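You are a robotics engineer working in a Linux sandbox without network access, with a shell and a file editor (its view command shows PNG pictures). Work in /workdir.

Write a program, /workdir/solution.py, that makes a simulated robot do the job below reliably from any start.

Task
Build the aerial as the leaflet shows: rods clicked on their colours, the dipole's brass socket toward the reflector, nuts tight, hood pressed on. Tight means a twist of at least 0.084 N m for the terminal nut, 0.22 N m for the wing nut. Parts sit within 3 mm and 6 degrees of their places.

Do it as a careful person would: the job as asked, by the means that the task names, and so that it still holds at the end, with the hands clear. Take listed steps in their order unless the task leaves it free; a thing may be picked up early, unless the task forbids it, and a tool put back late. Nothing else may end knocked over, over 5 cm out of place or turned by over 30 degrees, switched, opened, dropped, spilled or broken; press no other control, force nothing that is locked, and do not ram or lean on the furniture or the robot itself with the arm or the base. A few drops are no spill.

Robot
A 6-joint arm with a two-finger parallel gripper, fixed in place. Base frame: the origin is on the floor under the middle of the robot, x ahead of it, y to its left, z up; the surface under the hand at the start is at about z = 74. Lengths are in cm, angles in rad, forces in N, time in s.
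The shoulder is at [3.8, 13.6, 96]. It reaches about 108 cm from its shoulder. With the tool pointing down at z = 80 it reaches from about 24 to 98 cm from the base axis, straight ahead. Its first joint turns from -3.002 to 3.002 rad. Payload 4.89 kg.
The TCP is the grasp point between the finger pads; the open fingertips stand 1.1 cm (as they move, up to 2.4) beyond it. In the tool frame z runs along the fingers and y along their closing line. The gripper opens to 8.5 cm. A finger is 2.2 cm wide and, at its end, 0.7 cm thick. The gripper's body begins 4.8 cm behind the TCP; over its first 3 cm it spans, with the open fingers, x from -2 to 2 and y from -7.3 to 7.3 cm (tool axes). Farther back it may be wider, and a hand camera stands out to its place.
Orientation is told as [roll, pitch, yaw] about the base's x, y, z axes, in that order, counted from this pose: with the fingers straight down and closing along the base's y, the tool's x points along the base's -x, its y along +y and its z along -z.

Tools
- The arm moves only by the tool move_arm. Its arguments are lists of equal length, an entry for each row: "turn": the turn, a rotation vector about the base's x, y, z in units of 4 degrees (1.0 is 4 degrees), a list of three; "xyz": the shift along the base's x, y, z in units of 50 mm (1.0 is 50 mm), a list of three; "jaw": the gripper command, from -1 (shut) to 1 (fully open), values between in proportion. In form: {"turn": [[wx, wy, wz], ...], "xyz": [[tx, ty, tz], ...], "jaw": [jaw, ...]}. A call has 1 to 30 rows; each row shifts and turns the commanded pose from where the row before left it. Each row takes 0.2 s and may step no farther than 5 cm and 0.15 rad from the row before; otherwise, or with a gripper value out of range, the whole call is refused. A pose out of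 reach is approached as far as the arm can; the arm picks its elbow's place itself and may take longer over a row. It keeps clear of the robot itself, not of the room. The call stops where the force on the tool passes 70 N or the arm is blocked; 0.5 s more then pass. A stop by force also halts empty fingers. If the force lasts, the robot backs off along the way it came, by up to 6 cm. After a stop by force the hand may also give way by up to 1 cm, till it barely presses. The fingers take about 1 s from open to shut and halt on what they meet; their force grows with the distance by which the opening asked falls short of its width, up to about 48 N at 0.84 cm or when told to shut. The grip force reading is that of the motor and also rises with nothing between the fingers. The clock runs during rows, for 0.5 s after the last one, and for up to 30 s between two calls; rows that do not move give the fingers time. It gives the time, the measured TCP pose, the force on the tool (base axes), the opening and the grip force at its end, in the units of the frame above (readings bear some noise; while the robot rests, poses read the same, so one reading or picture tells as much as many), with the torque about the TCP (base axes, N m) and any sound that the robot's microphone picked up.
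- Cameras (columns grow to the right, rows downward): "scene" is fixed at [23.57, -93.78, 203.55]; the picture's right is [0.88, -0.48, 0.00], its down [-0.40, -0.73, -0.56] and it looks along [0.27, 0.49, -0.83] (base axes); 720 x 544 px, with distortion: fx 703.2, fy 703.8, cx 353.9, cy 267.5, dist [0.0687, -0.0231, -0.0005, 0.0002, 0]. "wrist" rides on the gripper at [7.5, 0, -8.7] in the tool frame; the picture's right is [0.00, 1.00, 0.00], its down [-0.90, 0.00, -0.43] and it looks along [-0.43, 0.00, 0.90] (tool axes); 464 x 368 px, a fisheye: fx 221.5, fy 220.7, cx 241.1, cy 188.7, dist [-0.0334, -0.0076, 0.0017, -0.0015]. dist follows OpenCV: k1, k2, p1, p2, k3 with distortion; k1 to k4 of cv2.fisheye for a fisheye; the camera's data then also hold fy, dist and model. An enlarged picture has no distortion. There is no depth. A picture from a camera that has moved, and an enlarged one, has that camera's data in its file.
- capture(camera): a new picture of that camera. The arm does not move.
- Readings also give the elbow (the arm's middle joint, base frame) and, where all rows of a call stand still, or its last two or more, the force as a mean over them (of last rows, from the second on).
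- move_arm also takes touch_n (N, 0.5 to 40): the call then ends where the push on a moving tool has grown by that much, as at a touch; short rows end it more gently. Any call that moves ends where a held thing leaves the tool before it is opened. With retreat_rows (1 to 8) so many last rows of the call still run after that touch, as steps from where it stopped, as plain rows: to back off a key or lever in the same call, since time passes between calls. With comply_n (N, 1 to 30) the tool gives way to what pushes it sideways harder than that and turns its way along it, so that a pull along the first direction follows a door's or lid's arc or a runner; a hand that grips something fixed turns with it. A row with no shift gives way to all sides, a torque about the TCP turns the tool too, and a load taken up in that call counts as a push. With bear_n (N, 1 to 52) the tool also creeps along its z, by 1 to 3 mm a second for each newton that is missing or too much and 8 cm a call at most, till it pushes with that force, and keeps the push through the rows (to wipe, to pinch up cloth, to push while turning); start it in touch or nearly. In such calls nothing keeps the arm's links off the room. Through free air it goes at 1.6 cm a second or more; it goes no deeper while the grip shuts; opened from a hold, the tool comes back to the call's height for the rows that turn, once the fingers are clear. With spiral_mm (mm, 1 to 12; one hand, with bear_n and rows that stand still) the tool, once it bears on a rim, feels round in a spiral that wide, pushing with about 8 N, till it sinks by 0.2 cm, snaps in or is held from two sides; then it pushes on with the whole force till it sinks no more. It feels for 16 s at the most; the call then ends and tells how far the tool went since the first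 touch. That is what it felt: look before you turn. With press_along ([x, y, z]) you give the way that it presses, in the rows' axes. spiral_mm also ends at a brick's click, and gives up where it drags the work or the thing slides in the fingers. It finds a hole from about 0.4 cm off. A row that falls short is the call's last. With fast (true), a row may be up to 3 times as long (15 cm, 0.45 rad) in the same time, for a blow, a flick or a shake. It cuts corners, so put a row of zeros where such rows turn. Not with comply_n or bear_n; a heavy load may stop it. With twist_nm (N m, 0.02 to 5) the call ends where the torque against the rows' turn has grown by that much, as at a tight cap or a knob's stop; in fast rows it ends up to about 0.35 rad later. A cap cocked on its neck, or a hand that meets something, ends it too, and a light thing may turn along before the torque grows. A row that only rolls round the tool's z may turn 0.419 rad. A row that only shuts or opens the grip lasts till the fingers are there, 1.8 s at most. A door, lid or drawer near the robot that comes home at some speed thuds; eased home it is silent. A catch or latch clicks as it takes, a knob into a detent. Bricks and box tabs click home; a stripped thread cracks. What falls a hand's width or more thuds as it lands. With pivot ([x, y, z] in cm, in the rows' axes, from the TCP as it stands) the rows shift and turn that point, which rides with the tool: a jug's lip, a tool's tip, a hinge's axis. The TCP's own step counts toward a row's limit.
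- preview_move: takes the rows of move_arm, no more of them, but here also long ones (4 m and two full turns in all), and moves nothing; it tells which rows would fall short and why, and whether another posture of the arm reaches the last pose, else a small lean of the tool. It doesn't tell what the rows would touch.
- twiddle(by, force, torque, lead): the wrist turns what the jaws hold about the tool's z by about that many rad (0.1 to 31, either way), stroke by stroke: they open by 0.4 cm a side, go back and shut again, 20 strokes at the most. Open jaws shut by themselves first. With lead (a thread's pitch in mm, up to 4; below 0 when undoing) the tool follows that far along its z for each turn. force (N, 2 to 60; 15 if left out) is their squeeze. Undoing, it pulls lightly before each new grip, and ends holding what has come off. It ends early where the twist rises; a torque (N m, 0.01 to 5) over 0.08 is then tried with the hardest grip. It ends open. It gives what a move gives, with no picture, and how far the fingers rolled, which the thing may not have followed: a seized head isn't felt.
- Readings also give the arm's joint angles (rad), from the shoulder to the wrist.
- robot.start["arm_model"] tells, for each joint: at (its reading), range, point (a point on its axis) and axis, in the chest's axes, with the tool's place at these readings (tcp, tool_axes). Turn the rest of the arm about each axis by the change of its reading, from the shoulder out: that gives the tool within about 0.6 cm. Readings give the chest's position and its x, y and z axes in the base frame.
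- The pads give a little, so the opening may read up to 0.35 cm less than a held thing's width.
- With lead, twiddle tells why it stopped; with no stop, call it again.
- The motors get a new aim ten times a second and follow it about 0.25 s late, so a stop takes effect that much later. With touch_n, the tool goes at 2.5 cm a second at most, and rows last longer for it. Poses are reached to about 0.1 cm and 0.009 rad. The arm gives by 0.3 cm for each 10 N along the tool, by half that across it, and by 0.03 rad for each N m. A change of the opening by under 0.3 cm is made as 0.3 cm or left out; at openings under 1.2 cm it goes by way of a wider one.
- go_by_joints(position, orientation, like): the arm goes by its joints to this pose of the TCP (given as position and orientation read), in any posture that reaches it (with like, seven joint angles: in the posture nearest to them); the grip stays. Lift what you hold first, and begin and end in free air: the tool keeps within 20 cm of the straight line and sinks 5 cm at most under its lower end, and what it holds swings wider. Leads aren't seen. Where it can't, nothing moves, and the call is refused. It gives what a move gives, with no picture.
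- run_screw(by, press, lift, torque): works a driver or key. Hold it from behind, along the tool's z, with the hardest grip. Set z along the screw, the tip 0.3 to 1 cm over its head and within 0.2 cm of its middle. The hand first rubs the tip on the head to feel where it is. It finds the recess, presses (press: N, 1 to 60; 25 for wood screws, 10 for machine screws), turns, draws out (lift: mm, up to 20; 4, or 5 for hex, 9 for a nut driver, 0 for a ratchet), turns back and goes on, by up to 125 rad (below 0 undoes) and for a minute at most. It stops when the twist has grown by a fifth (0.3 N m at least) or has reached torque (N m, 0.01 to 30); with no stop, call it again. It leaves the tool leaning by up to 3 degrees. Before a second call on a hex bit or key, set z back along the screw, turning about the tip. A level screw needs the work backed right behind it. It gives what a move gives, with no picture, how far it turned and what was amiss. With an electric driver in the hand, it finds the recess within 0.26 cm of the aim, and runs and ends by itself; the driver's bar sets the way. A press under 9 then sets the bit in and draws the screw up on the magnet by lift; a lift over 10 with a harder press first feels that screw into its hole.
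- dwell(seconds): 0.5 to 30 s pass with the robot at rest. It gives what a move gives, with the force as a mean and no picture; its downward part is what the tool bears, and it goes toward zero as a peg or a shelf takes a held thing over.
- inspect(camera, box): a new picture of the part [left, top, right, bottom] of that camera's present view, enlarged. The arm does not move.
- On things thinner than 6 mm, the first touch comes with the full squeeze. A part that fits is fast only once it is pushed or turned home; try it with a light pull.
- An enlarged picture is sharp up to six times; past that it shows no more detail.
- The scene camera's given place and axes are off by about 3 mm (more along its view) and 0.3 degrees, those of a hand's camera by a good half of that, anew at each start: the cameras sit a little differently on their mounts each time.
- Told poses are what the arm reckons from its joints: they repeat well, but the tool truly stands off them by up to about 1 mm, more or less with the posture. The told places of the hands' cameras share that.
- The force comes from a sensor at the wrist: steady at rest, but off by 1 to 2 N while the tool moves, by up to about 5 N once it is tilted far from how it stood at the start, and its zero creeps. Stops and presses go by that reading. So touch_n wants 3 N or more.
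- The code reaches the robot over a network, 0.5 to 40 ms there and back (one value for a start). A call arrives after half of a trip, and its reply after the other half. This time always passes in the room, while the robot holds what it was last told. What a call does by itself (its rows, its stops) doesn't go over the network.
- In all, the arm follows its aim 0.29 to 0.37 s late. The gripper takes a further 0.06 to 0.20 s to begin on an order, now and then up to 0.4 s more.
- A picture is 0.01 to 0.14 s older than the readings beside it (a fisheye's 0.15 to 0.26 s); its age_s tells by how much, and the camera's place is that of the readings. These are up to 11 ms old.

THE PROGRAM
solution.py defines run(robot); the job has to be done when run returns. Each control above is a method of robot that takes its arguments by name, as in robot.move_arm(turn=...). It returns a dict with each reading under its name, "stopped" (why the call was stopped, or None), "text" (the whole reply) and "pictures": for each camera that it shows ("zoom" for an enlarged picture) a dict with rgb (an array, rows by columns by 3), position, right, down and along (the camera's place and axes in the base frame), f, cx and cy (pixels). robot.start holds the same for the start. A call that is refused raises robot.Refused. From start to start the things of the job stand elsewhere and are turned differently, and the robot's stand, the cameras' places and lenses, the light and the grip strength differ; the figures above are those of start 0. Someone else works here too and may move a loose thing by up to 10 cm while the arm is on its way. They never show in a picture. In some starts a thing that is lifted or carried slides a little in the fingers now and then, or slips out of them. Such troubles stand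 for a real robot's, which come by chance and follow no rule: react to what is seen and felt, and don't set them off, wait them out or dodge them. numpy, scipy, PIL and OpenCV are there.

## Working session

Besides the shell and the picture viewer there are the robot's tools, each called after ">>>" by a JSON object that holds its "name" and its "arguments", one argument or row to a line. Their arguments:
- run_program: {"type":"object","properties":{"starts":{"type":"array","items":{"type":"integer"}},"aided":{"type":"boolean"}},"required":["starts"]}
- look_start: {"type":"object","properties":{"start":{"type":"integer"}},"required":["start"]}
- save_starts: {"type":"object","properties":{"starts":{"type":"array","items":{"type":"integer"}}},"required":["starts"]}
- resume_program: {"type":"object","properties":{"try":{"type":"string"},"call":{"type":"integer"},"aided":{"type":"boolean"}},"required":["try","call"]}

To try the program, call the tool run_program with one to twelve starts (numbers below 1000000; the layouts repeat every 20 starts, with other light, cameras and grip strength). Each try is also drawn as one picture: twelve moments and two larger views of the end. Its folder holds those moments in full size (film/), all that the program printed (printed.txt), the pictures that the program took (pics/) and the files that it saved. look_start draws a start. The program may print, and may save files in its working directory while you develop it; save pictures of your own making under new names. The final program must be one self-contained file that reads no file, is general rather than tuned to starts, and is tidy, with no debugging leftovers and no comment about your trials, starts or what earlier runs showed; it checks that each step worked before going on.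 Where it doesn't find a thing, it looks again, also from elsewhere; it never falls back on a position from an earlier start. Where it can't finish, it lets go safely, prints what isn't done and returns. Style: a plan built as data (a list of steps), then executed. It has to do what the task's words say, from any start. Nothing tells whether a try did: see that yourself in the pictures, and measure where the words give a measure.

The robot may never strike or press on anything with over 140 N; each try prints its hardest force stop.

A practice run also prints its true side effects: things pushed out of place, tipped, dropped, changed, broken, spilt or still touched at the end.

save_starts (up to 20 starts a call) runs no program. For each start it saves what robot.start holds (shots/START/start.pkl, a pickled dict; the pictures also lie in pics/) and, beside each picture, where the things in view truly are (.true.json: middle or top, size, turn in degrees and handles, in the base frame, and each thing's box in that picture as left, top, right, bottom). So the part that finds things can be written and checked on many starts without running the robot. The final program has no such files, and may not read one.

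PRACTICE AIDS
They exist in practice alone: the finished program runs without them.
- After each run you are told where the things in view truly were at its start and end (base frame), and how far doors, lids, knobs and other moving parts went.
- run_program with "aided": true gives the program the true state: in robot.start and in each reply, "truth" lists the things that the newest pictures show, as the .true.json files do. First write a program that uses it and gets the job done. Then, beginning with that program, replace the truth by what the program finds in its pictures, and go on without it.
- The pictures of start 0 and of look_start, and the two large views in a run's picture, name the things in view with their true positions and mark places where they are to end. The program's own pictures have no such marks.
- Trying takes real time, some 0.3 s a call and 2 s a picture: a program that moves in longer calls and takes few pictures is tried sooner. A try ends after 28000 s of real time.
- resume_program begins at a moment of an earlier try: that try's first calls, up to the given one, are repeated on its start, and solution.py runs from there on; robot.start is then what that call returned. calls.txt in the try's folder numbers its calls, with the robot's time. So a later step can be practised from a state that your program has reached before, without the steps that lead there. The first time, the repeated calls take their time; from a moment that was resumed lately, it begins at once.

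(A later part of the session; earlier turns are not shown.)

```bash
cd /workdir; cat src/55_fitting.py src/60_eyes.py
```

```text
# ---------------------------------------------------------------- finding a thing's pose

FLAT = ("jig", "leaflet", "board", "long batten", "short batten")
STEADY = ("dipole", "hood", "balun", "reflector")

# A wing nut on its side may roll on its hub by this much, till a wing meets the bench.
WING_ROLL = 0.29


def rests_of(kind):
    """The axes with which a kind of thing can lie on the bench; upright comes first."""
    rolled = rot(np.array(both(WING_ROLL))[:, None] * Z) @ X
    sides = np.pi * np.array({"hood": [X / 2, Y / 2], "wing nut": [X / 2, X / 1.5, *rolled / 2]}.get(kind, [Y / 2]))
    return rot([0 * X] if kind in FLAT else [0 * X, *sides, *-sides, np.pi * Y])


def laid(shape, middles, axes, lifts=0.0):
    """Poses with these axes whose middles lie over these places, and whose lowest points are at the lifts."""
    places = middles - axes @ shape.middle
    places[..., 2] = BENCH_Z + np.asarray(lifts) - (axes[..., 2, :] @ shape.hull.T).min(-1)
    return pose(places, axes)


def lowest(shape, poses):
    return (poses[..., 2, :3] @ shape.hull.T).min(-1) + poses[..., 2, 3] - BENCH_Z


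class Search:
    """Breeds poses of a thing till they explain the colours in some views."""

    def __init__(self, thing, views, known, dice):
        self.kind, self.shape, self.dice = thing.kind, thing.shape, dice
        self.evidence = [Evidence(view, self.shape, known) for view in views]
        self.area = self.shape.shown.sum(1).max()

    def weigh(self, poses, samples=None):
        count = len(self.shape.skin)
        some = slice(None) if samples is None or samples >= count else self.dice.permutation(count)[:samples]
        scale = count / min(samples or count, count)
        return sum(e.weigh(poses, some) for e in self.evidence) * scale / self.area

    def score(self, poses, samples=None):
        """The evidence for each pose, less what is unlikely in it: lying high or askew, or turned as this thing seldom is."""
        support, seen = self.weigh(poses, samples)
        askew = np.sqrt(np.maximum(1 - np.abs(poses[:, 2, :3]).max(-1) ** 2, 0))
        overturned = (self.kind in STEADY) * (poses[:, 2, 2] < 0.5)
        averted = (self.kind == "leaflet") * (np.sum(poses[:, :2, 1] * poses[:, :2, 3], -1) < 0)
        rolled = (self.kind == "reflector") * np.abs(poses[:, 2, 0] * poses[:, 2, 2])
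        doubt = 0.03 * lowest(self.shape, poses) + 0.12 * (np.minimum(askew, 0.3) + overturned) + 0.3 * rolled + averted
        surplus = support - seen * doubt - 0.2
        return np.where(surplus > 0, surplus, surplus / (seen + 0.2))

    def quality(self, T):
        """The share of what is seen of the thing that speaks for this pose, and how much is seen."""
        support, seen = self.weigh(T[None])[:, 0]
        return support / max(seen, 0.25), seen

    def seeds(self, allowed, count):
        """Poses that put some point of the thing where its colour shows; most lie flat on the bench."""
        shape, dice, loose = self.shape, self.dice, self.kind not in FLAT
        eyes, places, areas = np.split(np.concatenate([e.spots() for e in self.evidence]), [3, 6], axis=1)
        areas = areas[:, 0] * allowed(places)
        if not areas.any():
            return np.zeros((0, 4, 4))
        crowd = np.unique(np.round(places[:, :2] / 3), axis=0, return_inverse=True)[1].ravel()
        odds = areas / np.sqrt(np.bincount(crowd, areas)[crowd] + 1e-9)
        chosen = dice.choice(len(places), count, p=odds / odds.sum())
        pitches = loose * dice.normal(0, 0.4, (count, 1)) * (dice.random((count, 1)) < 0.25)
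        axes = rot(dice.uniform(-np.pi, np.pi, (count, 1)) * Z) @ rot(pitches * X) @ dice.choice(rests_of(self.kind), count)
        poses = laid(shape, np.zeros((count, 3)), axes, loose * dice.choice([0, 0, 0, 0, 3, 6], count))
        main = shape.skin[self.evidence[0].colour_of == 0, :3]
        anchors = at(poses, shape.middle) + 0.7 * (axes @ (dice.choice(main, count) - shape.middle)[..., None])[..., 0] + 0.3 * Z
        eyes, rays = eyes[chosen], (places - eyes)[chosen]
        return shifted(poses, eyes + rays * (anchors - eyes)[:, 2:] / rays[:, 2:] - anchors)

    def offspring(self, poses, stride):
        n, shape, dice = len(poses), self.shape, self.dice
        sizes = stride * np.exp(dice.uniform(-2.2, 0, (n, 1)))
        halves = (shape.high - shape.low) / 2
        axes, lifts = poses[:, :3, :3], lowest(shape, poses)
        steps = axes @ (sizes * dice.normal(size=(n, 3)) * np.sqrt(halves / halves.mean()))[..., None]
        middles = at(poses, shape.middle) + steps[..., 0]
        axes = rot(sizes * dice.normal(size=(n, 1)) / shape.radius * Z) @ axes
        leap = dice.random(n)
        if self.kind in FLAT:
            return laid(shape, middles, rot(np.pi * (leap < 0.1)[:, None] * Z) @ axes)
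        levers = np.sqrt(np.square(halves).sum() - np.square(halves))
        axes = axes @ rot(1.5 * sizes * dice.normal(size=(n, 3)) / levers * (dice.random((n, 3)) < 0.3))
        flips = np.eye(3)[dice.choice(3, n, p=halves / halves.sum())] * dice.integers(1, 4, (n, 1)) * np.pi / 2
        axes = axes @ rot(flips * (leap < 0.12)[:, None])
        nearest = np.eye(3)[np.abs(axes[:, 2]).argmax(-1)] * np.sign(axes[:, 2])
        axes = rot(swing_onto((axes @ nearest[..., None])[..., 0], Z) * (leap > 0.85)[:, None]) @ axes
        tops = np.where(lifts > 2.5, 11, 3)
        lifts = lifts + 1.5 * sizes[:, 0] * dice.normal(size=n) * (dice.random(n) < 0.35)
        return laid(shape, middles, axes, np.clip(lifts, 0, tops) * (dice.random(n) > 0.1))

    def distinct(self, poses, scores, count, apart):
        """The best poses that differ from each other."""
        order = np.argsort(-scores)[:400]
        marks = carry(poses[order], self.shape.middle + np.diag(np.maximum(self.shape.high - self.shape.low, 3) / 2))
        keep, free = [], np.ones(len(order), bool)
        while free.any() and len(keep) < count:
            keep.append(free.argmax())
            free &= np.linalg.norm(marks - marks[keep[-1]], axis=-1).max(-1) > apart
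        return poses[order[keep]]

    def run(self, allowed, guesses=(), count=8000):
        """The best pose, or None where nothing of the thing's colour shows."""
        poses = np.concatenate([self.seeds(allowed, count), np.reshape(guesses, (-1, 4, 4))])
        if not len(poses):
            return None
        poses = np.concatenate([self.distinct(poses, self.score(poses, 120), 40, 1.2), np.reshape(guesses, (-1, 4, 4))])
        size = 0.5 + 0.1 * self.shape.radius
        for keep, stride, samples in [(20, 1.5, 150)] * 3 + [(10, 1.0, 250)] * 4 + [(4, 0.6, 500)] * 4 + [(1, 0.3, 900)] * 3:
            brood = np.repeat(poses, 120000 // samples // len(poses), 0)
            poses = np.concatenate([poses, self.offspring(brood, stride * size)])
            poses = self.distinct(poses, self.score(poses, samples) - 9 * ~allowed(at(poses, self.shape.middle)), keep, 1.2)
        return poses[0]


def contour(shape, T, view, depth):
    """The edges of a shape that a view shows: places, unit normals in the picture, and weights."""
    eye = at(inv(T), view.eye)
    core, tangent, first, second, rounding = np.split(shape.edges, [3, 6, 9, 12], axis=1)
    sight = unit(eye - core)
    facing = np.c_[np.sum(first * sight, -1), np.sum(second * sight, -1)]
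    bulge, across = unit(first + second), unit(np.cross(tangent, sight))
    across *= np.where(np.sum(across * bulge, -1) < 0, -1, 1)[:, None]
    crease = (facing > 0.08).all(-1)
    places = core + rounding * np.where(crease[:, None], bulge, across)
    lit = (np.c_[first @ T[2, :3], second @ T[2, :3]] > 0.4) & (facing > 0)
    mirror = np.array([s.colour == "metal" and not s.round for s in shape.solids])[shape.edge_solid]
    weights = np.where(mirror, np.where(lit.any(-1), 1.0, 0.15), np.where(crease, 0.25, 1.0))
    weights = np.where(shape.edge_solid < 0, 1.0, weights) * (facing.max(-1) >= 0)
    weights *= np.linalg.norm(np.cross(tangent, sight), axis=-1) * ~shape.hides(places, eye, shape.edge_solid)
    places = carry(T, places)
    pixels, distance = view.project(places)
    cells, inside = view.cells(pixels)
    weights *= inside & (distance < depth[cells] + 0.4)
    along = unit(view.project(places + 0.01 * tangent @ T[:3, :3].T)[0] - pixels)
    keep = weights > 0.05
    return places[keep], (along[:, ::-1] * [1, -1])[keep], weights[keep]


def common_shift(strength, normals, weights, reach):
    """The shift of all edge samples together that puts most of them on edges, as an offset along each normal."""
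    shifts = np.array(list(itertools.product(np.linspace(-reach, reach, 21), repeat=2)))
    shifts = shifts[np.linalg.norm(shifts, axis=1) <= reach]
    widened = maximum_filter1d(strength, 2 * int(reach / 16) + 1, axis=1)
    cells = np.round(normals @ shifts.T).astype(int) + strength.shape[1] // 2
    votes = weights @ np.take_along_axis(widened, cells, 1) * (1 - 0.3 * np.square(shifts / reach).sum(-1))
    return normals @ shifts[votes.argmax()]


def edge_offsets(view, pixels, normals, weights, reach):
    """How far along each normal the matching edge lies, in pixels, and how far that may be trusted (0 to 1)."""
    steps = np.arange(-np.ceil(reach) - 4, np.ceil(reach) + 5)
    lines = pixels[:, None] + steps[:, None] * normals[:, None]
    profile = sum(cv2.remap(view.smooth, (lines + side * (normals[:, ::-1] * [1, -1])[:, None]).astype(np.float32), None,
                            cv2.INTER_LINEAR, borderMode=cv2.BORDER_REPLICATE) for side in (-2, 0, 2)) / 3
    slope = np.linalg.norm(profile[:, 2:] - profile[:, :-2], axis=-1)
    left, middle, right = slope[:, :-2], slope[:, 1:-1], slope[:, 2:]
    clarity = middle ** 2 / (middle ** 2 + 0.04 ** 2)
    strength = clarity * middle ** 0.3
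    apart = (steps[2:-2] - common_shift(strength, normals, weights, reach)[:, None]) / max(0.6 * reach, 2.0)
    peaks = (middle >= left) & (middle >= right)
    best = (np.arange(len(pixels)), np.argmax(strength * peaks * np.exp(-np.square(apart)), -1))
    between = (right - left)[best] / np.maximum(2 * (2 * middle - left - right)[best], 1e-6)
    return steps[2:-2][best[1]] + np.clip(between, -0.5, 0.5), (clarity * peaks / (1 + np.square(2 * apart)))[best]


def nudged(T, step, centre):
    return shifted(turned(T, step[3:], centre), step[:3])


def edge_equations(shape, T, view, depth, reach):
    """Weighted rows that tie a small shift and turn of the pose, about its middle, to the edges seen (in cm)."""
    places, normals, weights = contour(shape, T, view, depth)
    if len(places) < 4:
        return np.zeros((0, 3)), np.zeros((0, 3)), np.zeros(0), np.zeros(0), np.zeros(2)
    pixels, distance = view.project(places)
    scale = view.f / np.median(distance)
    offsets, clarity = edge_offsets(view, pixels, normals, weights, max(reach * scale, 1.0))
    planes = np.c_[normals, -np.sum(normals * (pixels - view.centre), -1) / view.f] @ view.camera[:3, :3].T
    planes *= (view.f / distance / scale)[:, None]
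    trust = weights * clarity
    return places, planes, offsets / scale, trust * min(scale / 30, 1.5) ** 2, np.array([trust.sum(), weights.sum()])


def fit_edges(shape, T, views, known, freedom, reach=0.35, axes=np.eye(3)):
    """Refines a pose by the edges in some views; freedom gives how far it may shift (cm) and turn (rad) on each of the axes.

    Returns the pose and the share of its edges that were found.
    """
    depths = [cv2.erode(view.expect(known)[0], np.ones((3, 3))).ravel() for view in views]
    springs = np.kron(np.eye(2), axes) * 0.03 / freedom
    stiffness, moved = springs @ springs.T, np.zeros(6)
    for span in np.geomspace(reach, 0.05, 8):
        centre = at(T, shape.middle)
        *columns, tallies = zip(*(edge_equations(shape, T, view, depth, span) for view, depth in zip(views, depths)))
        places, planes, offsets, trust = map(np.concatenate, columns)
        rows = np.c_[planes, np.cross(places - centre, planes)]
        step = np.linalg.solve(rows.T * trust @ rows + stiffness, rows.T * trust @ offsets - stiffness @ moved)
        T, moved = nudged(T, step, centre), moved + step
    found, shown = sum(tallies) + np.array([0, 1e-6])
    return T, found / shown


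def fit_mount(jig, views, known, gains):
    """The correction of the camera's mount with which views of the jig from several sides agree; refines the jig's pose."""
    stiffness = np.diag((0.25 / np.array([2, 2, 0.015, 0.0005, 0.0005, 0.1, 0.2, 0.2, 0.2, 0.004, 0.004, 0.004])) ** 2)
    correction, moved = pose(), np.zeros(12)
    jig.pose = laid(jig.shape, jig.middle(), rot(swing_onto(jig.pose[:3, 2], Z)) @ jig.pose[:3, :3])
    depths = [cv2.erode(view.expect(known)[0], np.ones((3, 3))).ravel() for view in views]
    for span in np.geomspace(1.2, 0.05, 10):
        centre, normal, right = jig.middle(), stiffness.copy(), -stiffness @ moved
        for view, depth in zip(views, depths):
            places, planes, offsets, trust, _ = edge_equations(jig.shape, jig.pose, view, depth, span)
            axes = view.tool[:3, :3]
            rows = np.c_[planes, np.cross(places - centre, planes), -planes @ axes, -np.cross(places - view.eye, planes) @ axes]
            normal, right = normal + rows.T * trust @ rows, right + rows.T * trust @ offsets
        step = np.linalg.solve(normal, right)
        jig.pose, moved = nudged(jig.pose, step[:6], centre), moved + step
        correction = nudged(correction, step[6:], at(correction, views[0].told[:3, 3]))
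        for view in views:
            view.adjust(correction, gains)
    return correction


def knurl_lead(T, views):
    """How much rougher the side of a terminal nut looks on its upper half than on its lower."""
    roughness = np.full(2, 1e-3)
    for view in views:
        eye = at(inv(T), view.eye)
        angles = np.arctan2(eye[1], eye[0]) + np.linspace(-0.9, 0.9, 37)
        for half, heights in enumerate((np.linspace(0.15, 0.6, 6), np.linspace(1.0, 1.55, 6))):
            places = np.array([np.c_[0.64 * np.cos(angles), 0.64 * np.sin(angles), np.full(37, z)] for z in heights])
            pixels = view.project(carry(T, places))[0].astype(np.float32)
            shades = np.log(cv2.remap(view.rgb, pixels, None, cv2.INTER_LINEAR)[..., 0].mean(0) + 20)
            roughness[half] += np.sort(np.abs(np.diff(shades[::2], 2)))[:-3].mean()
    return np.log(roughness[1] / roughness[0])
# ---------------------------------------------------------------- looking

PLAN_AXIS = np.arange(-170.0, 171.0)
PLAN = np.stack([*np.meshgrid(PLAN_AXIS, PLAN_AXIS), np.full((len(PLAN_AXIS),) * 2, BENCH_Z)], -1)


def greenish(rgb):
    shades = np.log(rgb + 4.0)
    over_red, over_blue = shades[..., 1] - shades[..., 0], shades[..., 1] - shades[..., 2]
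    return (over_red > 0.2) & (over_red < 0.75) & (over_blue > -0.03) & (over_red + 2 * over_blue > 0.38) & (rgb[..., 1] > 35)


def green_plan(picture):
    """A picture as a plan of the bench's level: 1 where it shows green, below 0 where it doesn't, 0 outside it."""
< truncated lines 256-266 >
...The bench's pose, with y pointing away from the robot; None if too little of it shows."""
    plans = np.array([green_plan(picture) for picture in pictures])
    plan = np.where(plans.max(0) > 0, plans.max(0), plans.min(0))
    best, found = 0.35, None
    for axes in rot(np.radians(np.arange(-180.0, 0))[:, None] * Z):
        places = PLAN @ axes.T
        askew = cv2.remap(plan, (places[..., :2] - PLAN_AXIS[0]).astype(np.float32), None, cv2.INTER_LINEAR)
        cover = cv2.blur(askew, tuple(int(n) for n in 2 * BENCH_HALF), borderType=cv2.BORDER_CONSTANT)
        if cover.max() > best:
            best, found = cover.max(), pose(places.reshape(-1, 3)[cover.argmax()], axes)
    if found is not None and inv(found)[1, 3] > 0:
        found = found @ pose(axes=rot(np.pi * Z))
    return found


SIGHTS = unit([(-0.09, 0.45, 1), (-0.58, 0, 1), (-0.09, -0.45, 1)])
SURVEY_FLOOR = 102.5
FOUND = 0.2
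LEVEL = (0.5, 0.5, 0.005, 0.001, 0.001, 0.05)
FLUSH = (0.5, 0.5, 0.002, 0.001, 0.001, 0.1)
NUDGED = (0.1, 0.1, 0.005, 0.003, 0.003, 0.01)
PINCHED = (0.02, 0.05, 0.002, 0.0005, 0.002, 0.0005)
SLID = (0.1, 0.05, 0.1, 0.0005, 0.05, 0.0005)
LOOSE = (0.3, 0.3, 0.3, 0.15, 0.15, 0.15)


class Eyes:
    """Finds things with the wrist camera and keeps their poses in the room up to date."""

    def __init__(self, robot, arm, room):
        self.robot, self.arm, self.room = robot, arm, room
        self.lens = robot.start["pictures"]["wrist"]
        self.mount = inv(arm.tool) @ camera_of(self.lens)
        self.correction, self.gains = pose(), np.ones(3)
        self.dice = np.random.default_rng(1)

    def known(self, *skip):
        return [self.room.bench] + self.room.others(*skip)

    def view(self, target, radius):
        """An enlarged picture of what lies within a radius of the target."""
        local = at(inv(self.arm.tool @ self.mount), target)
        angle = np.arctan2(np.hypot(*local[:2]), local[2])
        angle *= 1 + np.polyval([*self.lens["dist"][::-1], 0], angle ** 2)
        half = np.clip(self.lens["f"] * np.arctan(radius / np.linalg.norm(local)), 39, 130)
        middle = np.array([self.lens["cx"], self.lens["cy"]]) + self.lens["f"] * angle * unit(local[:2])
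        middle = np.clip(middle, half, np.array(self.lens["rgb"].shape[1::-1]) - half)
        reply = self.robot.inspect(camera="wrist", box=np.r_[middle - half, middle + half].tolist())
        view = View(reply["pictures"]["zoom"], self.arm.tool, self.arm.opening)
        view.adjust(self.correction, self.gains)
        return view

    def stances(self, target, sights, yaws, tilts, distances, banks=(0,)):
        """Sets of tool poses, each set with one orientation, that have the target in these sights; and how awkward each is."""
        outward = target - self.room.linkage.base
        choices = itertools.product(yaws, np.radians(tilts), np.radians(banks), distances)
        yaw, tilt, bank, distance = np.array(list(choices)).T[..., None]
        azimuth = np.arctan2(outward[1], outward[0])
        axes = rot(azimuth * Z) @ rot(bank * X - tilt * Y) @ rot(yaw * Z) @ TOOL_DOWN
        places = target - (distance[..., None] * sights + self.mount[:3, 3]) @ np.swapaxes(axes, 1, 2)
        costs = 0.1 * np.abs(yaw - yaws[0]) + 0.4 * np.abs(tilt) + 2 * np.abs(bank) + 0.6 * np.log(distance)
        return pose(places, axes[:, None]), costs[:, 0]

    def find_bench(self):
        """Finds the bench in the first pictures, or else with the hand raised and turned; returns the pictures."""
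        pictures = list(self.robot.start["pictures"].values())
        for yaw in (0.8, -1.6, 0.8):
            self.room.bench.pose = bench_in(pictures)
            if self.room.bench.pose is not None:
                return pictures
            self.arm.move(pose((*self.arm.aim[:2, 3], 120), rot(yaw * Z) @ self.arm.aim[:3, :3]), rest=2)
            pictures += [self.robot.capture(camera=name)["pictures"][name] for name in ("scene", "wrist")]
        raise Setback("the bench is not to be seen")

    def overview(self, yaw):
        """Views of the whole bench, taken from above everything on it."""
        targets = [(x, -18, 0) for x in np.linspace(-50, 50, 5)] + [(x, 14, 0) for x in np.linspace(50, -50, 5)]
        targets = carry(self.room.bench.pose, targets)
        first = np.linalg.norm(targets - self.arm.aim[:3, 3], axis=1).argmin()
        views, balls = [], hand_balls(FULL_OPENING)
        self.arm.spread()
        self.arm.travel(self.room.raised(self.arm.aim, SURVEY_FLOOR - BENCH_Z, FULL_OPENING, None))
        for target in np.roll(targets, -first, 0):
            tools, costs = self.stances(target, unit([(-0.14, 0, 1)]), [yaw, 0.0], range(-20, 50, 10), (42, 48, 56))
            tools = tools[:, 0]
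            high = (carry(tools, balls[:, :3])[..., 2] - balls[:, 3]).min(-1) > SURVEY_FLOOR
            costs[~high | (self.room.gap(tools, FULL_OPENING) < 2.5)] = np.inf
            if np.isfinite(costs.min()):
                self.arm.travel(tools[costs.argmin()])
                views.append(self.view(target, 26))
        return views

    def begin(self):
        """Finds the bench, the light and the things; returns the views that show them."""
        pictures = self.find_bench()
        views = self.overview(0.0)
        refined = bench_in(pictures + [view.picture for view in views])
        self.room.bench.pose = self.room.bench.pose if refined is None else refined
        pixels = np.concatenate([view.small[self.room.inland(view.floor()) > 2] for view in views])
        self.gains = BENCH_GREEN / np.median(pixels[greenish(pixels)], 0)
        for view in views:
            view.adjust(self.correction, self.gains)
        self.identify(views)
        return views

    def survey(self):
        """Looks over the whole bench again, with the camera turned another way."""
        self.identify(self.overview(self.dice.uniform(-1.2, 1.2)))

    def search(self, thing, views):
        return Search(thing, views, self.known(thing), self.dice)

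    def gone(self, thing, views):
        quality, seen = self.search(thing, views).quality(thing.pose)
        return seen > 0.6 and quality < 0

    def identify(self, views):
        """Seeks each thing that has no pose yet or is no longer where it was; doubtful finds get a second search."""
        loose = [t for t in self.room.things.values() if not t.built]
        for thing in [t for t in loose if t.pose is not None and self.gone(t, views)]:
            thing.pose = None
        sought = [t for t in loose if t.pose is None]
        for _ in range(2):
            doubtful = []
            for thing in sought:
                search = self.search(thing, views)
                guesses, thing.pose = thing.guesses(), None
                T = search.run(lambda places: self.room.may_hold(thing, places) & thing.possible(places), guesses)
                quality, seen = (0, 0) if T is None else search.quality(T)
                if quality > FOUND and seen > 0.4:
                    thing.pose = self.aligned(thing, T, views) if thing.kind in FLAT else T
                doubtful += [thing] * int(quality < 0.5)
            sought = doubtful
        for thing in [t for t in sought if t.pose is None]:
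            thing.missed.clear()

    def aligned(self, thing, T, views):
        """Draws the pose of a flat thing onto its edges. The leaflet's print misleads, so it is tried from several places."""
        if thing.kind == "leaflet":
            fits = [fit_edges(thing.shape, T @ pose(step * Y), views, self.known(), LEVEL, 1.5) for step in np.arange(-4.5, 2, 1.5)]
            T = max(fits, key=lambda fit: fit[1])[0]
        return fit_edges(thing.shape, T, views, self.known(), LEVEL, 0.8)[0]

    def calibrate(self, earlier):
        """Sees the jig from several sides, which gives its pose and how the camera sits; then corrects the earlier views."""
        jig, views = self.room.things["jig"], []
        for yaw, x in ((-1.6, 14.0), (0.0, 2.0), (1.6, 8.0)):
            target = at(jig.pose, (x, 0, BOOM_TOP))
            tools, costs = self.stances(target, SIGHTS, [yaw, 0.7 * yaw, 0.4 * yaw], (0, 15, 30), (19, 24))
            costs[self.room.gap(tools, FULL_OPENING).min(-1) < 2.5] = np.inf
            for tool in tools[costs.argmin()] if np.isfinite(costs.min()) else []:
                self.arm.travel(tool)
                views += [self.view(target, 10), self.view(target, 5)]
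        self.correction = fit_mount(jig, views, self.known(jig), self.gains)
        for view in earlier:
            view.adjust(self.correction, self.gains)
        for thing in self.room.others(jig):
            freedom = LEVEL if thing.kind in FLAT else LOOSE
            thing.pose = fit_edges(thing.shape, thing.pose, earlier, self.known(thing), freedom, 0.6)[0]

    def viewpoints(self, thing, yaw):
        """Three tool poses from which as much as may be of a thing shows; None if the hand can't get near."""
        target, shape = thing.middle(), thing.shape
        yaws = wrap(yaw + np.radians([0, 45, -45, 90, -90, 135, -135]))
        tools, costs = self.stances(target, SIGHTS, yaws, (0, 15, 30, 45, -25), (21, 26, 33), (0, 25, -25))
        marks = carry(thing.pose, shape.skin[self.dice.permutation(len(shape.skin))[:50], :3]) + 0.2 * Z
        near = [t for t in self.room.others(thing) if t.distance(target[None], 20)[0] < 20]
        best, chosen = np.inf, None
        for i in np.argsort(costs):
            if costs[i] < best and self.room.gap(tools[i], FULL_OPENING).min() > 2.2:
                hidden = [np.any([t.shape.hides(carry(inv(t.pose), marks), at(inv(t.pose), eye)) for t in near], 0)
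                          for eye in at(tools[i], self.mount[:3, 3])]
                best, chosen = min((best, chosen), (costs[i] + 1.5 * np.mean(hidden), i), key=lambda pair: pair[0])
        return None if chosen is None else tools[chosen]

    def follow(self, things, views):
        """Seeks near by those of the things that the views show to have moved."""
        for thing in [t for t in things if not t.built and t.pose is not None and self.gone(t, views)]:
            search, before = self.search(thing, views), thing.middle()
            T = search.run(lambda places: np.linalg.norm(places - before, axis=-1) < 14 + thing.shape.radius)
            thing.pose = T if T is not None and search.quality(T)[0] > FOUND + 0.1 else None

    def study(self, thing, yaw=0.0):
        """Measures a thing's pose from close by; tells whether it was there to be measured."""
        before, wide, close = thing.middle(), [], []
        self.arm.spread()
        tools = self.viewpoints(thing, yaw)
        if tools is None:
            return thing.lose()
        for tool in tools if gap(self.arm.aim, tools[0])[0] < gap(self.arm.aim, tools[-1])[0] else tools[::-1]:
            self.arm.travel(tool)
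            wide.append(self.view(before, max(11, thing.shape.radius + 2)))
            close.append(self.view(before, min(thing.shape.radius + 1.6, 4.8)))
        self.follow([thing] + self.room.others(thing), wide)
        if thing.pose is None or np.linalg.norm(thing.middle() - before) > 1.5:
            return False
        views = close + wide if thing.shape.radius > 4 else close
        search = self.search(thing, views)
        T = search.run(lambda places: np.linalg.norm(places - before, axis=-1) < 3 + 0.3 * thing.shape.radius, [thing.pose], 4000)
        T, edges = self.settled(thing, *fit_edges(thing.shape, T, views, self.known(thing), LOOSE), views)
        thing.pose = self.right_way_round(thing, T, search, close)
        if search.quality(thing.pose)[0] + edges < 0.55 or edges < 0.25:
            return thing.lose()
        return np.linalg.norm(thing.middle() - before) < 1.5

    def settled(self, thing, T, edges, views):
        """The pose laid flat on the bench, where that fits the edges about as well and clashes with nothing."""
        upward = T[:3, :3] @ max(rests_of(thing.kind)[:, 2], key=lambda up: up @ T[2, :3])
        swing = swing_onto(upward, Z)
        flat = laid(thing.shape, at(T, thing.shape.middle), rot(swing) @ T[:3, :3])
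        flat, share = fit_edges(thing.shape, flat, views, self.known(thing), FLUSH, 0.2 + 1.5 * np.linalg.norm(swing))
        free = self.room.clearance(carry(flat, thing.shape.outline), 0.0, (thing,), bench=False) > -0.1
        return (flat, share) if free and share > 0.85 * edges else (shifted(T, max(-lowest(thing.shape, T), 0) * Z), edges)

    def locate(self, thing):
        """Measures a thing's pose, seeking it over the whole bench if need be."""
        for attempt in range(6):
            if thing.pose is None:
                self.survey()
            if thing.pose is not None and self.study(thing, self.dice.uniform(-1.5, 1.5) * (attempt > 1)):
                return
        raise Setback("the %s is not to be found" % thing.name)

    def still_there(self, thing):
        """Whether a picture of what lies before the fingers agrees with a thing's pose."""
        views = [self.view(self.focus(thing, thing.pose), min(thing.shape.radius + 1.5, 5))]
        T, edges = fit_edges(thing.shape, thing.pose, views, self.known(thing), NUDGED, 0.4, views[0].camera[:3, :3])
        quality, seen = self.search(thing, views).quality(T)
        moved = np.linalg.norm(at(T, thing.shape.middle) - thing.middle())
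        return seen < 0.15 or (quality + edges > 0.2 and edges > 0.2 and moved < 0.35)

    def in_hand(self, thing, hold):
        """How a thing sits in the fingers: as supposed but for a small sideways error, unless it has clearly slid."""
        tool, shape, known = self.arm.tool, thing.shape, self.known(thing)
        views = [self.view(self.focus(thing, tool @ hold), min(shape.radius + 1.5, 5))]
        near, share = fit_edges(shape, tool @ hold, views, known, PINCHED, 0.15, tool[:3, :3])
        far, better = max((fit_edges(shape, tool @ hold, views, known, SLID, reach, tool[:3, :3]) for reach in (0.5, 1.2)),
                          key=lambda fit: fit[1])
        return inv(tool) @ (far if better > share + 0.22 else near)

    def focus(self, thing, T):
        """The point of a thing's length that is nearest to the fingers."""
        along = at(inv(T), self.arm.tool[:3, 3])[1]
        return at(T, thing.shape.middle + Y * np.clip(along, *both(max(thing.shape.high[1] - 4, 0))))

    @staticmethod
    def right_way_round(thing, T, search, views):
        """Tells apart the poses of a thing that have almost the same outline."""
        if thing.kind == "dipole":
            twins = np.array([T, T @ pose(axes=rot(np.pi * Z))])
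            return twins[search.weigh(twins)[0].argmax()]
        if thing.kind == "nut":
            T = turned(T, np.pi * T[:3, 0], at(T, thing.shape.middle)) if knurl_lead(T, views) < 0 else T
            level = unit(np.cross(Z, T[:3, 2])) if abs(T[2, 2]) < 0.95 else T[:3, 1]
            return pose(T[:3, 3], np.c_[np.cross(level, T[:3, 2]), level, T[:3, 2]])
        return T
```

```bash
cd /workdir; cat src/80_building.py src/90_plan.py; cat dev/full.py dev/harness.py
```

```text
# ---------------------------------------------------------------- building

THINGS = [*FLAT, "dipole", *(colour + " rod" for colour in ROD_LENGTHS), "reflector", "hood", "balun",
          "first nut", "second nut", "wing nut"]

# How high above its seat each part first meets the aerial, and below what height it is caught there.
HEIGHTS = {"reflector": (1.8, 0.4), "wing nut": (1.0, 0.85), "dipole": (1.2, 0.6), "balun": (1.05, 0.4), "nut": (0.9, 0.82),
           "hood": (2.3, 0.42), **{colour + " rod": (1.2, 0.6) for colour in ROD_LENGTHS}}

# The parts that nothing guides along the boom while they are let down.
STRADDLING = ["dipole", *(colour + " rod" for colour in ROD_LENGTHS)]

# How the fingers drive a nut: the height of their tips above its seat at the first stroke and at the last, their opening while
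# they drive and while they go back, the play before the nut follows, the fewest strokes and the twist to reach (N m).
# They work the wing nut as a fork round its hub.
Drive = namedtuple("Drive", "first_tips tips shut loose play strokes twist")
DRIVES = {"wing nut": Drive(0.5, 0.37, 1.7, 4.7, 0.49, 1, 0.33), "nut": Drive(1.7, 1.36, 0.4, 2.3, 1.2, 8, 0.11)}
STROKE_END, ROLL_END = 1.9, 2.75
HARDEST_PRESS = 56


class Builder:
    """The steps of the job. Each checks its result, and raises Setback if it has to be tried anew."""

    def __init__(self, robot):
        kinds = {"first nut": "nut", "second nut": "nut"}
        self.things = {name: Thing(name, kinds.get(name)) for name in THINGS}
        self.room = Room(Linkage(robot.start), self.things)
        self.arm = Arm(robot, self.room)
        self.eyes, self.planner = Eyes(robot, self.arm, self.room), Planner(self.room)
        self.hands = Hands(self.arm, self.eyes, self.planner)

    def find(self, jig):
        """Surveys the bench and measures the jig."""
        views = self.eyes.begin()
        if jig.pose is None or self.things["leaflet"].pose is None:
            raise Setback("the jig or the leaflet is not to be seen")
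        self.eyes.calibrate(views)
        jig.built = True
        for name in SEATS:
            if self.things[name].pose is None or self.things[name].shape.radius < 2.5:
                self.eyes.locate(self.things[name])

    def covered_by(self, element):
        """The loose parts on the aerial's site that an element would make hard to get at."""
        place = carry(self.room.seat_of(element), element.shape.outline)
        outlines = {t: carry(t.pose, t.shape.outline) for t in self.room.others(element) if t.name in SEATS and not t.built}
        return [t for t, outline in outlines.items()
                if self.room.off_site(outline).min() < 0.5 and cdist(outline[:, :2], place[:, :2]).min() < 8]

    def make_room(self, element):
        """Takes away the parts that an element would cover."""
        for _ in SEATS:
            for part in self.covered_by(element)[:1]:
                self.eyes.locate(part)
                self.hands.put_aside(part)

    def offset(self, seat):
        """Where the load stands, seen from a seat."""
        return (inv(seat) @ self.arm.tool @ self.arm.load.hold)[:3, 3]

    def bring(self, part):
        """Fetches a part and lets it down on its seat till it is caught there; returns the seat turned to suit."""
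        arm, (entry, caught) = self.arm, HEIGHTS[part.kind]
        seat = self.hands.fetch(part, self.room.seat_of(part))
        self.hands.hover(seat, entry + 0.4)
        ways, aim = np.array([part.kind not in STRADDLING, 1, 0]), seat
        for _ in range(4):
            arm.move(self.hands.tool_for(aim, -0.05), step=0.2, touch_n=5, loaded=True)
            arm.check_load()
            if self.offset(seat)[2] < caught:
                return seat
            arm.move(arm.aim, rest=9, bear_n=8, spiral_mm=4, press_along=[0, 0, -1])
            arm.check_load()
            if self.offset(seat)[2] < -0.5:
                break
            aim = seat @ pose(self.offset(seat) * ways)
            arm.move(self.hands.tool_for(aim, self.offset(seat)[2] + 0.25), loaded=True)
        raise Setback("the %s does not go onto its seat" % part.name)

    def lay_on(self, part):
        """Leaves a part lying in its seat."""
        self.hands.let_go(self.bring(part))
        if not self.eyes.still_there(part):
            raise Setback("the %s does not stay in its seat" % part.name)
        part.built = True

    def click_on(self, part):
        """Lays a part in its seat and presses on its middle with the shut fingers, harder and harder till it snaps."""
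        arm = self.arm
        if not part.built:
            arm.heard = ""
            self.lay_on(part)
        upright = rot(swing_onto(arm.aim[:3, 2], -Z)) @ arm.aim[:3, :3]
        above = pose(part.pose[:3, 3] + (part.shape.high[2] + fingertip(0) + 1.0) * Z, upright)
        arm.set_jaws(0)
        arm.travel(above)
        arm.move(shifted(above, -2.4 * Z), step=0.2, touch_n=3, loaded=True)
        for _ in range(14):
            if "snap" not in arm.heard and arm.force[2] < HARDEST_PRESS:
                arm.move(shifted(arm.aim, -0.2 * Z), rest=1, loaded=True)
        arm.move(shifted(above, 1.5 * Z), step=1.5)
        if arm.heard.rfind("snap") <= arm.heard.rfind("pop"):
            part.built = False
            raise Setback("the %s does not click" % part.name)

    def regain(self, nut):
        """Feels whether a nut sits on its stud already, as it may after a setback, and if so grips it there."""
        arm, drive, place = self.arm, DRIVES[nut.kind], self.room.seat_of(nut)[:3, 3]
        tools = twins("nut", pose(place + (drive.tips + fingertip(drive.shut)) * Z, TOOL_DOWN))
        tool = tools[self.planner.reach_cost(tools).argmin()]
        nut.pose, nut.built = None, False
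        arm.set_jaws(drive.loose, 3)
        arm.travel(shifted(tool, 3.5 * Z))
        if arm.move(tool, step=0.5, touch_n=5) and arm.set_jaws(0.4, 5) > 0.9:
            axes = tool[:3, :3] @ TOOL_DOWN @ rot((arm.opening > 2.5) * np.pi / 2 * Z)
            arm.load, arm.gripped = Load(nut, inv(arm.tool) @ pose(place + HEIGHTS[nut.kind][1] * Z, axes)), arm.opening
        else:
            arm.set_jaws(drive.loose)
            arm.move(shifted(tool, 3.5 * Z))

    def start_thread(self, nut):
        """Turns a nut on its stud under a light push till the thread holds it against a light pull."""
        arm = self.arm
        for _ in range(3):
            arm.roll_by(min(STROKE_END - 2.2 - arm.roll(), 0), 0.2, loaded=True)
            arm.check_load()
            arm.roll_by(2.2, 0.15, bear_n=4)
            arm.check_load()
            bearing = arm.tool
            arm.move(shifted(bearing, 0.5 * Z), step=0.17, rest=1, loaded=True)
            arm.check_load()
            held = arm.tool[2, 3] - bearing[2, 3] < 0.18
            arm.move(shifted(bearing, 0.1 * Z), step=0.2, loaded=True)
            if held:
                nut.pose, nut.built, arm.load = pose(self.room.seat_of(nut)[:3, 3], (bearing @ arm.load.hold)[:3, :3]), True, None
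                return
        raise Setback("the thread does not take the %s" % nut.name)

    def stroke(self, nut, centre, binds):
        """Takes a nut afresh and turns it, in small steps once it binds; returns the twists of these steps, sorted."""
        arm, drive, twists = self.arm, DRIVES[nut.kind], [0.0] * 3
        arm.move(pose(centre, arm.aim[:3, :3]))
        square = arm.roll() - np.arctan2(*(inv(nut.pose) @ arm.aim)[:2, 1])
        arm.roll_by((square + ROLL_END) % np.pi - ROLL_END - arm.roll(), rest=2)
        zero = arm.torque[2]
        arm.set_jaws(drive.shut)
        binds = (binds or not arm.roll_by(STROKE_END - arm.roll(), twist_nm=0.7 * drive.twist, loaded=True)
                 or arm.torque[2] - zero > 0.6 * drive.twist)
        while binds and arm.roll() < ROLL_END and twists[-3] < drive.twist:
            arm.move(pose(centre, arm.aim[:3, :3] @ rot(0.1 * Z)), rest=1, loaded=True)
            bisect.insort(twists, arm.torque[2] - zero)
        nut.pose = pose(nut.pose[:3, 3], rot(drive.play * Z) @ arm.aim[:3, :3] @ TOOL_DOWN)
        arm.set_jaws(drive.loose)
        return twists

    def tighten(self, nut):
        """Drives a nut down its thread till three readings of one stroke show it tight."""
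        arm, drive, twists = self.arm, DRIVES[nut.kind], [0.0]
        axis = np.r_[arm.tool[:2, 3], nut.pose[2, 3] + fingertip(drive.shut)]
        arm.set_jaws(drive.loose)
        arm.move(arm.aim, rest=1)
        for count in range(1, 21):
            tips = np.interp(count, (1, 8), (drive.first_tips, drive.tips))
            twists = self.stroke(nut, axis + tips * Z, twists[-1] > 0.6 * drive.twist)
            if count >= drive.strokes and twists[-3] >= drive.twist:
                break
        arm.move(shifted(arm.aim, 3.5 * Z), step=1.2)
        if twists[-3] < drive.twist:
            raise Setback("the %s does not come tight" % nut.name)

    def screw_on(self, nut):
        if nut.built or nut.pose is None:
            self.regain(nut)
        if not self.arm.load:
            self.bring(nut)
        self.start_thread(nut)
        self.tighten(nut)

    def withdraw(self, jig):
        self.arm.spread()
        self.arm.travel(self.room.raised(self.arm.aim, 22, FULL_OPENING, None))
# ---------------------------------------------------------------- the plan

PLAN_OF_WORK = [
    (Builder.find, "jig"),
    (Builder.make_room, "reflector"),
    (Builder.lay_on, "reflector"),
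    (Builder.screw_on, "wing nut"),
    (Builder.make_room, "dipole"),
    (Builder.click_on, "dipole"),
    (Builder.lay_on, "balun"),
    (Builder.screw_on, "first nut"),
    (Builder.screw_on, "second nut"),
    (Builder.click_on, "hood"),
    *((action, colour + " rod") for colour in ROD_LENGTHS for action in (Builder.make_room, Builder.click_on)),
    (Builder.withdraw, "jig"),
]
ATTEMPTS = 8


def attempt(robot, builder, action, name):
    """Carries out a step, trying anew after a setback; tells whether it was done."""
    for _ in range(ATTEMPTS):
        try:
            builder.hands.free()
            action(builder, builder.things[name])
            return True
        except (Setback, robot.Refused) as trouble:
            print("%s, %s: %s" % (action.__name__, name, trouble))
    return False


def run(robot):
    builder = Builder(robot)
    for index, (action, name) in enumerate(PLAN_OF_WORK):
        if not attempt(robot, builder, action, name):
            print("Not done:", "; ".join("%s, %s" % (a.__name__, n) for a, n in PLAN_OF_WORK[index:-1]))
            attempt(robot, builder, *PLAN_OF_WORK[-1])
            return
    print("The aerial is built.")
def script(B):
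    global ATTEMPTS; ATTEMPTS=5; t0=time.process_time()
    for i,(action,name) in enumerate(PLAN_OF_WORK):
        if i<getattr(B,'step',0): continue
        ok=attempt(ROBOT,B,action,name); B.step=i+1; save(B,'%02d'%i); log('=== done',ok,action.__name__,name,'t',B.arm.reply.get('t'),'cpu %d'%(time.process_time()-t0))
        if not ok: say('FAILED',action.__name__,name); return
    say('BUILT')


# ======================= development harness (not part of the solution)
import pickle,base64,zlib,time,traceback
def f2(x,n=2): return '['+' '.join('%.*f'%(n,v) for v in np.ravel(x))+']'
def lean(T): return np.degrees(np.arccos(np.clip(-T[2,2],-1,1)))
def tilt_of(T): return np.degrees(np.arccos(np.clip(T[2,2],-1,1)))
LOG=open('log.txt','w')
def log(*a): print('%4d'%ROBOT.n,*a,file=LOG,flush=True)
def say(*a): log(*a); print('%4d'%ROBOT.n,*a)
class Spy:
    def __init__(s,robot,n=0): s.r=robot; s.n=n; s.start=robot.start; s.Refused=robot.Refused; s.truth=[]; s.ops=s.op=[]
    def __getattr__(s,name):
        f=getattr(s.r,name)
        def call(**k):
            r=f(**k); s.n+=1; s.ops=(s.ops+[r.get('opening')])[-4:]; s.op=s.ops; s.truth=r.get('truth') or s.truth
            o={a:b for a,b in k.items() if a not in('turn','xyz','jaw','camera','box')}
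            t=r.get('text',''); extra=[l for l in t.split('\n') if any(w in l.lower() for w in('heard','sound','click','thud','crack','stopp','rolled','sank','sink','spiral','first touch','reach'))]
            if name!='inspect' and (o and o!={'touch_n':5} and 'twist_nm' not in o and name!='dwell' or r.get('stopped') or extra) and 'position' in r:
                log('   ',name,o,len(k.get('jaw',[])),'p',f2(r['position']),'F',f2(r['wrist_force'],1),'M',f2(r['moment']),'op',r['opening'],(r.get('stopped') or '').split(';')[0].replace('the force on the tool changed by as much as was asked','touch'),' | '.join(e for e in extra if not e.startswith('stopped'))[:400])
            return r
        return call
def trace(cls,name,show):
    f=getattr(cls,name)
    def g(s,*a,**k):
        pre=show(s,*a) if show else None
        r=f(s,*a,**k)
        if pre: pre(r)
        return r
    setattr(cls,name,g)
def rel(A,B,axes=np.eye(3),c=(0,0,0)): return f2((at(A,c)-at(B,c))@axes)+f2(np.degrees(rotvec(A[:3,:3]@B[:3,:3].T))@axes,1)
NAMES={'reflector bar':'reflector','balun board':'balun','wing nut':'wing nut','folded dipole':'dipole','terminal nut':'nut','weather hood':'hood'}
def vs(t,T):
    c=[x for x in ROBOT.truth if 'size' in x and (NAMES.get(x['name'])==t.kind or x['name']=='director rod' and t.kind.endswith('rod') and abs(x['size'][1]-ROD_LENGTHS[t.kind[:-4]])<.1)]
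    if not c or T is None: return ''
    m=at(T,t.shape.middle); x=min(c,key=lambda x:np.linalg.norm(m-x['centre'])); return 'ERR %s tilt %d/%d'%(f2(m-x['centre']),round(tilt_of(T)),x['tilt'])
trace(Eyes,'study',lambda s,t,*a:lambda r:log('study',t.name,r,*(() if t.pose is None else (f2(t.middle(),1),'tilt %d lift %.2f'%(tilt_of(t.pose),lowest(t.shape,t.pose)),vs(t,t.pose)))))
trace(Eyes,'identify',lambda s,*a:lambda r:log('identify missing',[n for n,t in s.room.things.items() if t.pose is None]))
FITS=[]
_fit=fit_edges
def fit_edges(*a):
    r=_fit(*a); FITS[:]=FITS[-2:]+[r]; Eyes.last=(*FITS[0],*max(FITS[-2:],key=lambda f:f[1])); return r
trace(Eyes,'in_hand',lambda s,t,H:lambda r:log('  in_hand',t.name,'near',rel(s.last[0],s.arm.tool@H,s.arm.tool[:3,:3],t.shape.middle),'%.2f'%s.last[1],'far',rel(s.last[2],s.arm.tool@H,s.arm.tool[:3,:3],t.shape.middle),'%.2f'%s.last[3],vs(t,s.arm.tool@r)))
trace(Hands,'pick',lambda s,t,m:(log('pick',t.name,'w%.2f lean %d/%d'%(m.width,lean(m.way_in[1]),lean(m.target@inv(m.hold))),'hold',f2(at(m.hold,t.shape.middle)),'out',f2((m.way_out[-1]-m.way_in[1])[:3,3],1),'to',f2(m.target[:3,3],1),'tilt %d'%tilt_of(m.target)),lambda r:log('  gripped',s.arm.gripped))[1])
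trace(Builder,'stroke',lambda s,n,c,b:lambda r:log('  stroke',n.name,f2(s.arm.tool[:3,3]-c),f2(s.arm.force,1),len(r)-3,f2(r[-6:])))
trace(Builder,'bring',lambda s,p:lambda r:log('  brought',p.name,f2(s.offset(r))))
trace(Eyes,'still_there',lambda s,p:lambda r:r or log('  still_there',p.name,r))
EVENTS,SHOTS=[],[]
trace(Eyes,'view',lambda s,*a:lambda r:SHOTS.append((ROBOT.n,r.tool,r.opening)))
def record(name):
    def show(s,*a):
        e=dict(what=name,name=a[0].name if a and isinstance(a[0],Thing) else None,arg=a[1:],poses={n:t.pose for n,t in s.room.things.items()},built=[n for n,t in s.room.things.items() if t.built]); k=len(SHOTS)
        def post(r):
            e.update(shots=SHOTS[k:],result=r,after={n:t.pose for n,t in s.room.things.items()},truth=ROBOT.truth,C=s.correction,gains=s.gains,bench=s.room.bench.pose,tool=s.arm.tool); EVENTS.append(e)
            with open('events.pkl','ab') as f: pickle.dump(e,f)
        return post
    trace(Eyes,name,show)
for _n in ('study','in_hand','still_there','survey'): record(_n)
_init=Setback.__init__
Setback.__init__=lambda s,*a:(say('SETBACK',*a,'op',ROBOT.op),_init(s,*a))[1]
def save(B,name):
    keep=B.arm.robot; B.arm.robot=B.eyes.robot=None
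    th={n:dict(t.__dict__,shape=None) for n,t in B.things.items()}; a=dict(B.arm.__dict__,room=None,load=B.arm.load and (B.arm.load.thing.name,B.arm.load.hold),reply={k:v for k,v in B.arm.reply.items() if k!='pictures'})
    e=dict(B.eyes.__dict__,arm=None,room=None); e['lens']=dict(e['lens'],rgb=np.zeros(e['lens']['rgb'].shape,np.uint8))
    open('state_%s.txt'%name.replace(' ','_'),'wb').write(base64.b64encode(zlib.compress(pickle.dumps(dict(th=th,a=a,e=e,link=B.room.linkage.__dict__,bench=B.room.bench.pose,n=ROBOT.n,own={k:v for k,v in B.__dict__.items() if k not in('things','room','arm','eyes','planner','hands')})))))
    B.arm.robot=B.eyes.robot=keep
def restore(robot,blob):
    d=pickle.loads(zlib.decompress(base64.b64decode(blob))); B=Builder.__new__(Builder); robot.n=d['n']; B.__dict__.update(d['own'])
    B.things={n:Thing(n,t['kind']) for n,t in d['th'].items()}
    for n,t in d['th'].items(): B.things[n].__dict__.update({k:v for k,v in t.items() if k!='shape'})
    L=Linkage.__new__(Linkage); L.__dict__.update(d['link']); B.room=Room(L,B.things); B.room.bench.pose=d['bench']
    B.arm=Arm.__new__(Arm); B.arm.heard=''; B.arm.__dict__.update(d['a'],robot=robot,room=B.room); l=B.arm.load; B.arm.load=l and Load(B.things[l[0]],l[1])
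    B.eyes=Eyes.__new__(Eyes); B.eyes.__dict__.update(d['e'],robot=robot,arm=B.arm,room=B.room)
    B.planner=Planner(B.room); B.hands=Hands(B.arm,B.eyes,B.planner); return B
def run(robot):
    global ROBOT
    ROBOT=Spy(robot); B=restore(ROBOT,STATE) if STATE else Builder(ROBOT)
    script(B)
def retry(B,f,*a):
    for k in range(4):
        try: B.hands.free(); return f(*a)
        except Setback: pass
    raise RuntimeError('gave up')
def height(B,seat): return (B.arm.tool@B.arm.load.hold-seat)[:3,3]
def snap(B,p,r=3): B.eyes.view(p,r)
```

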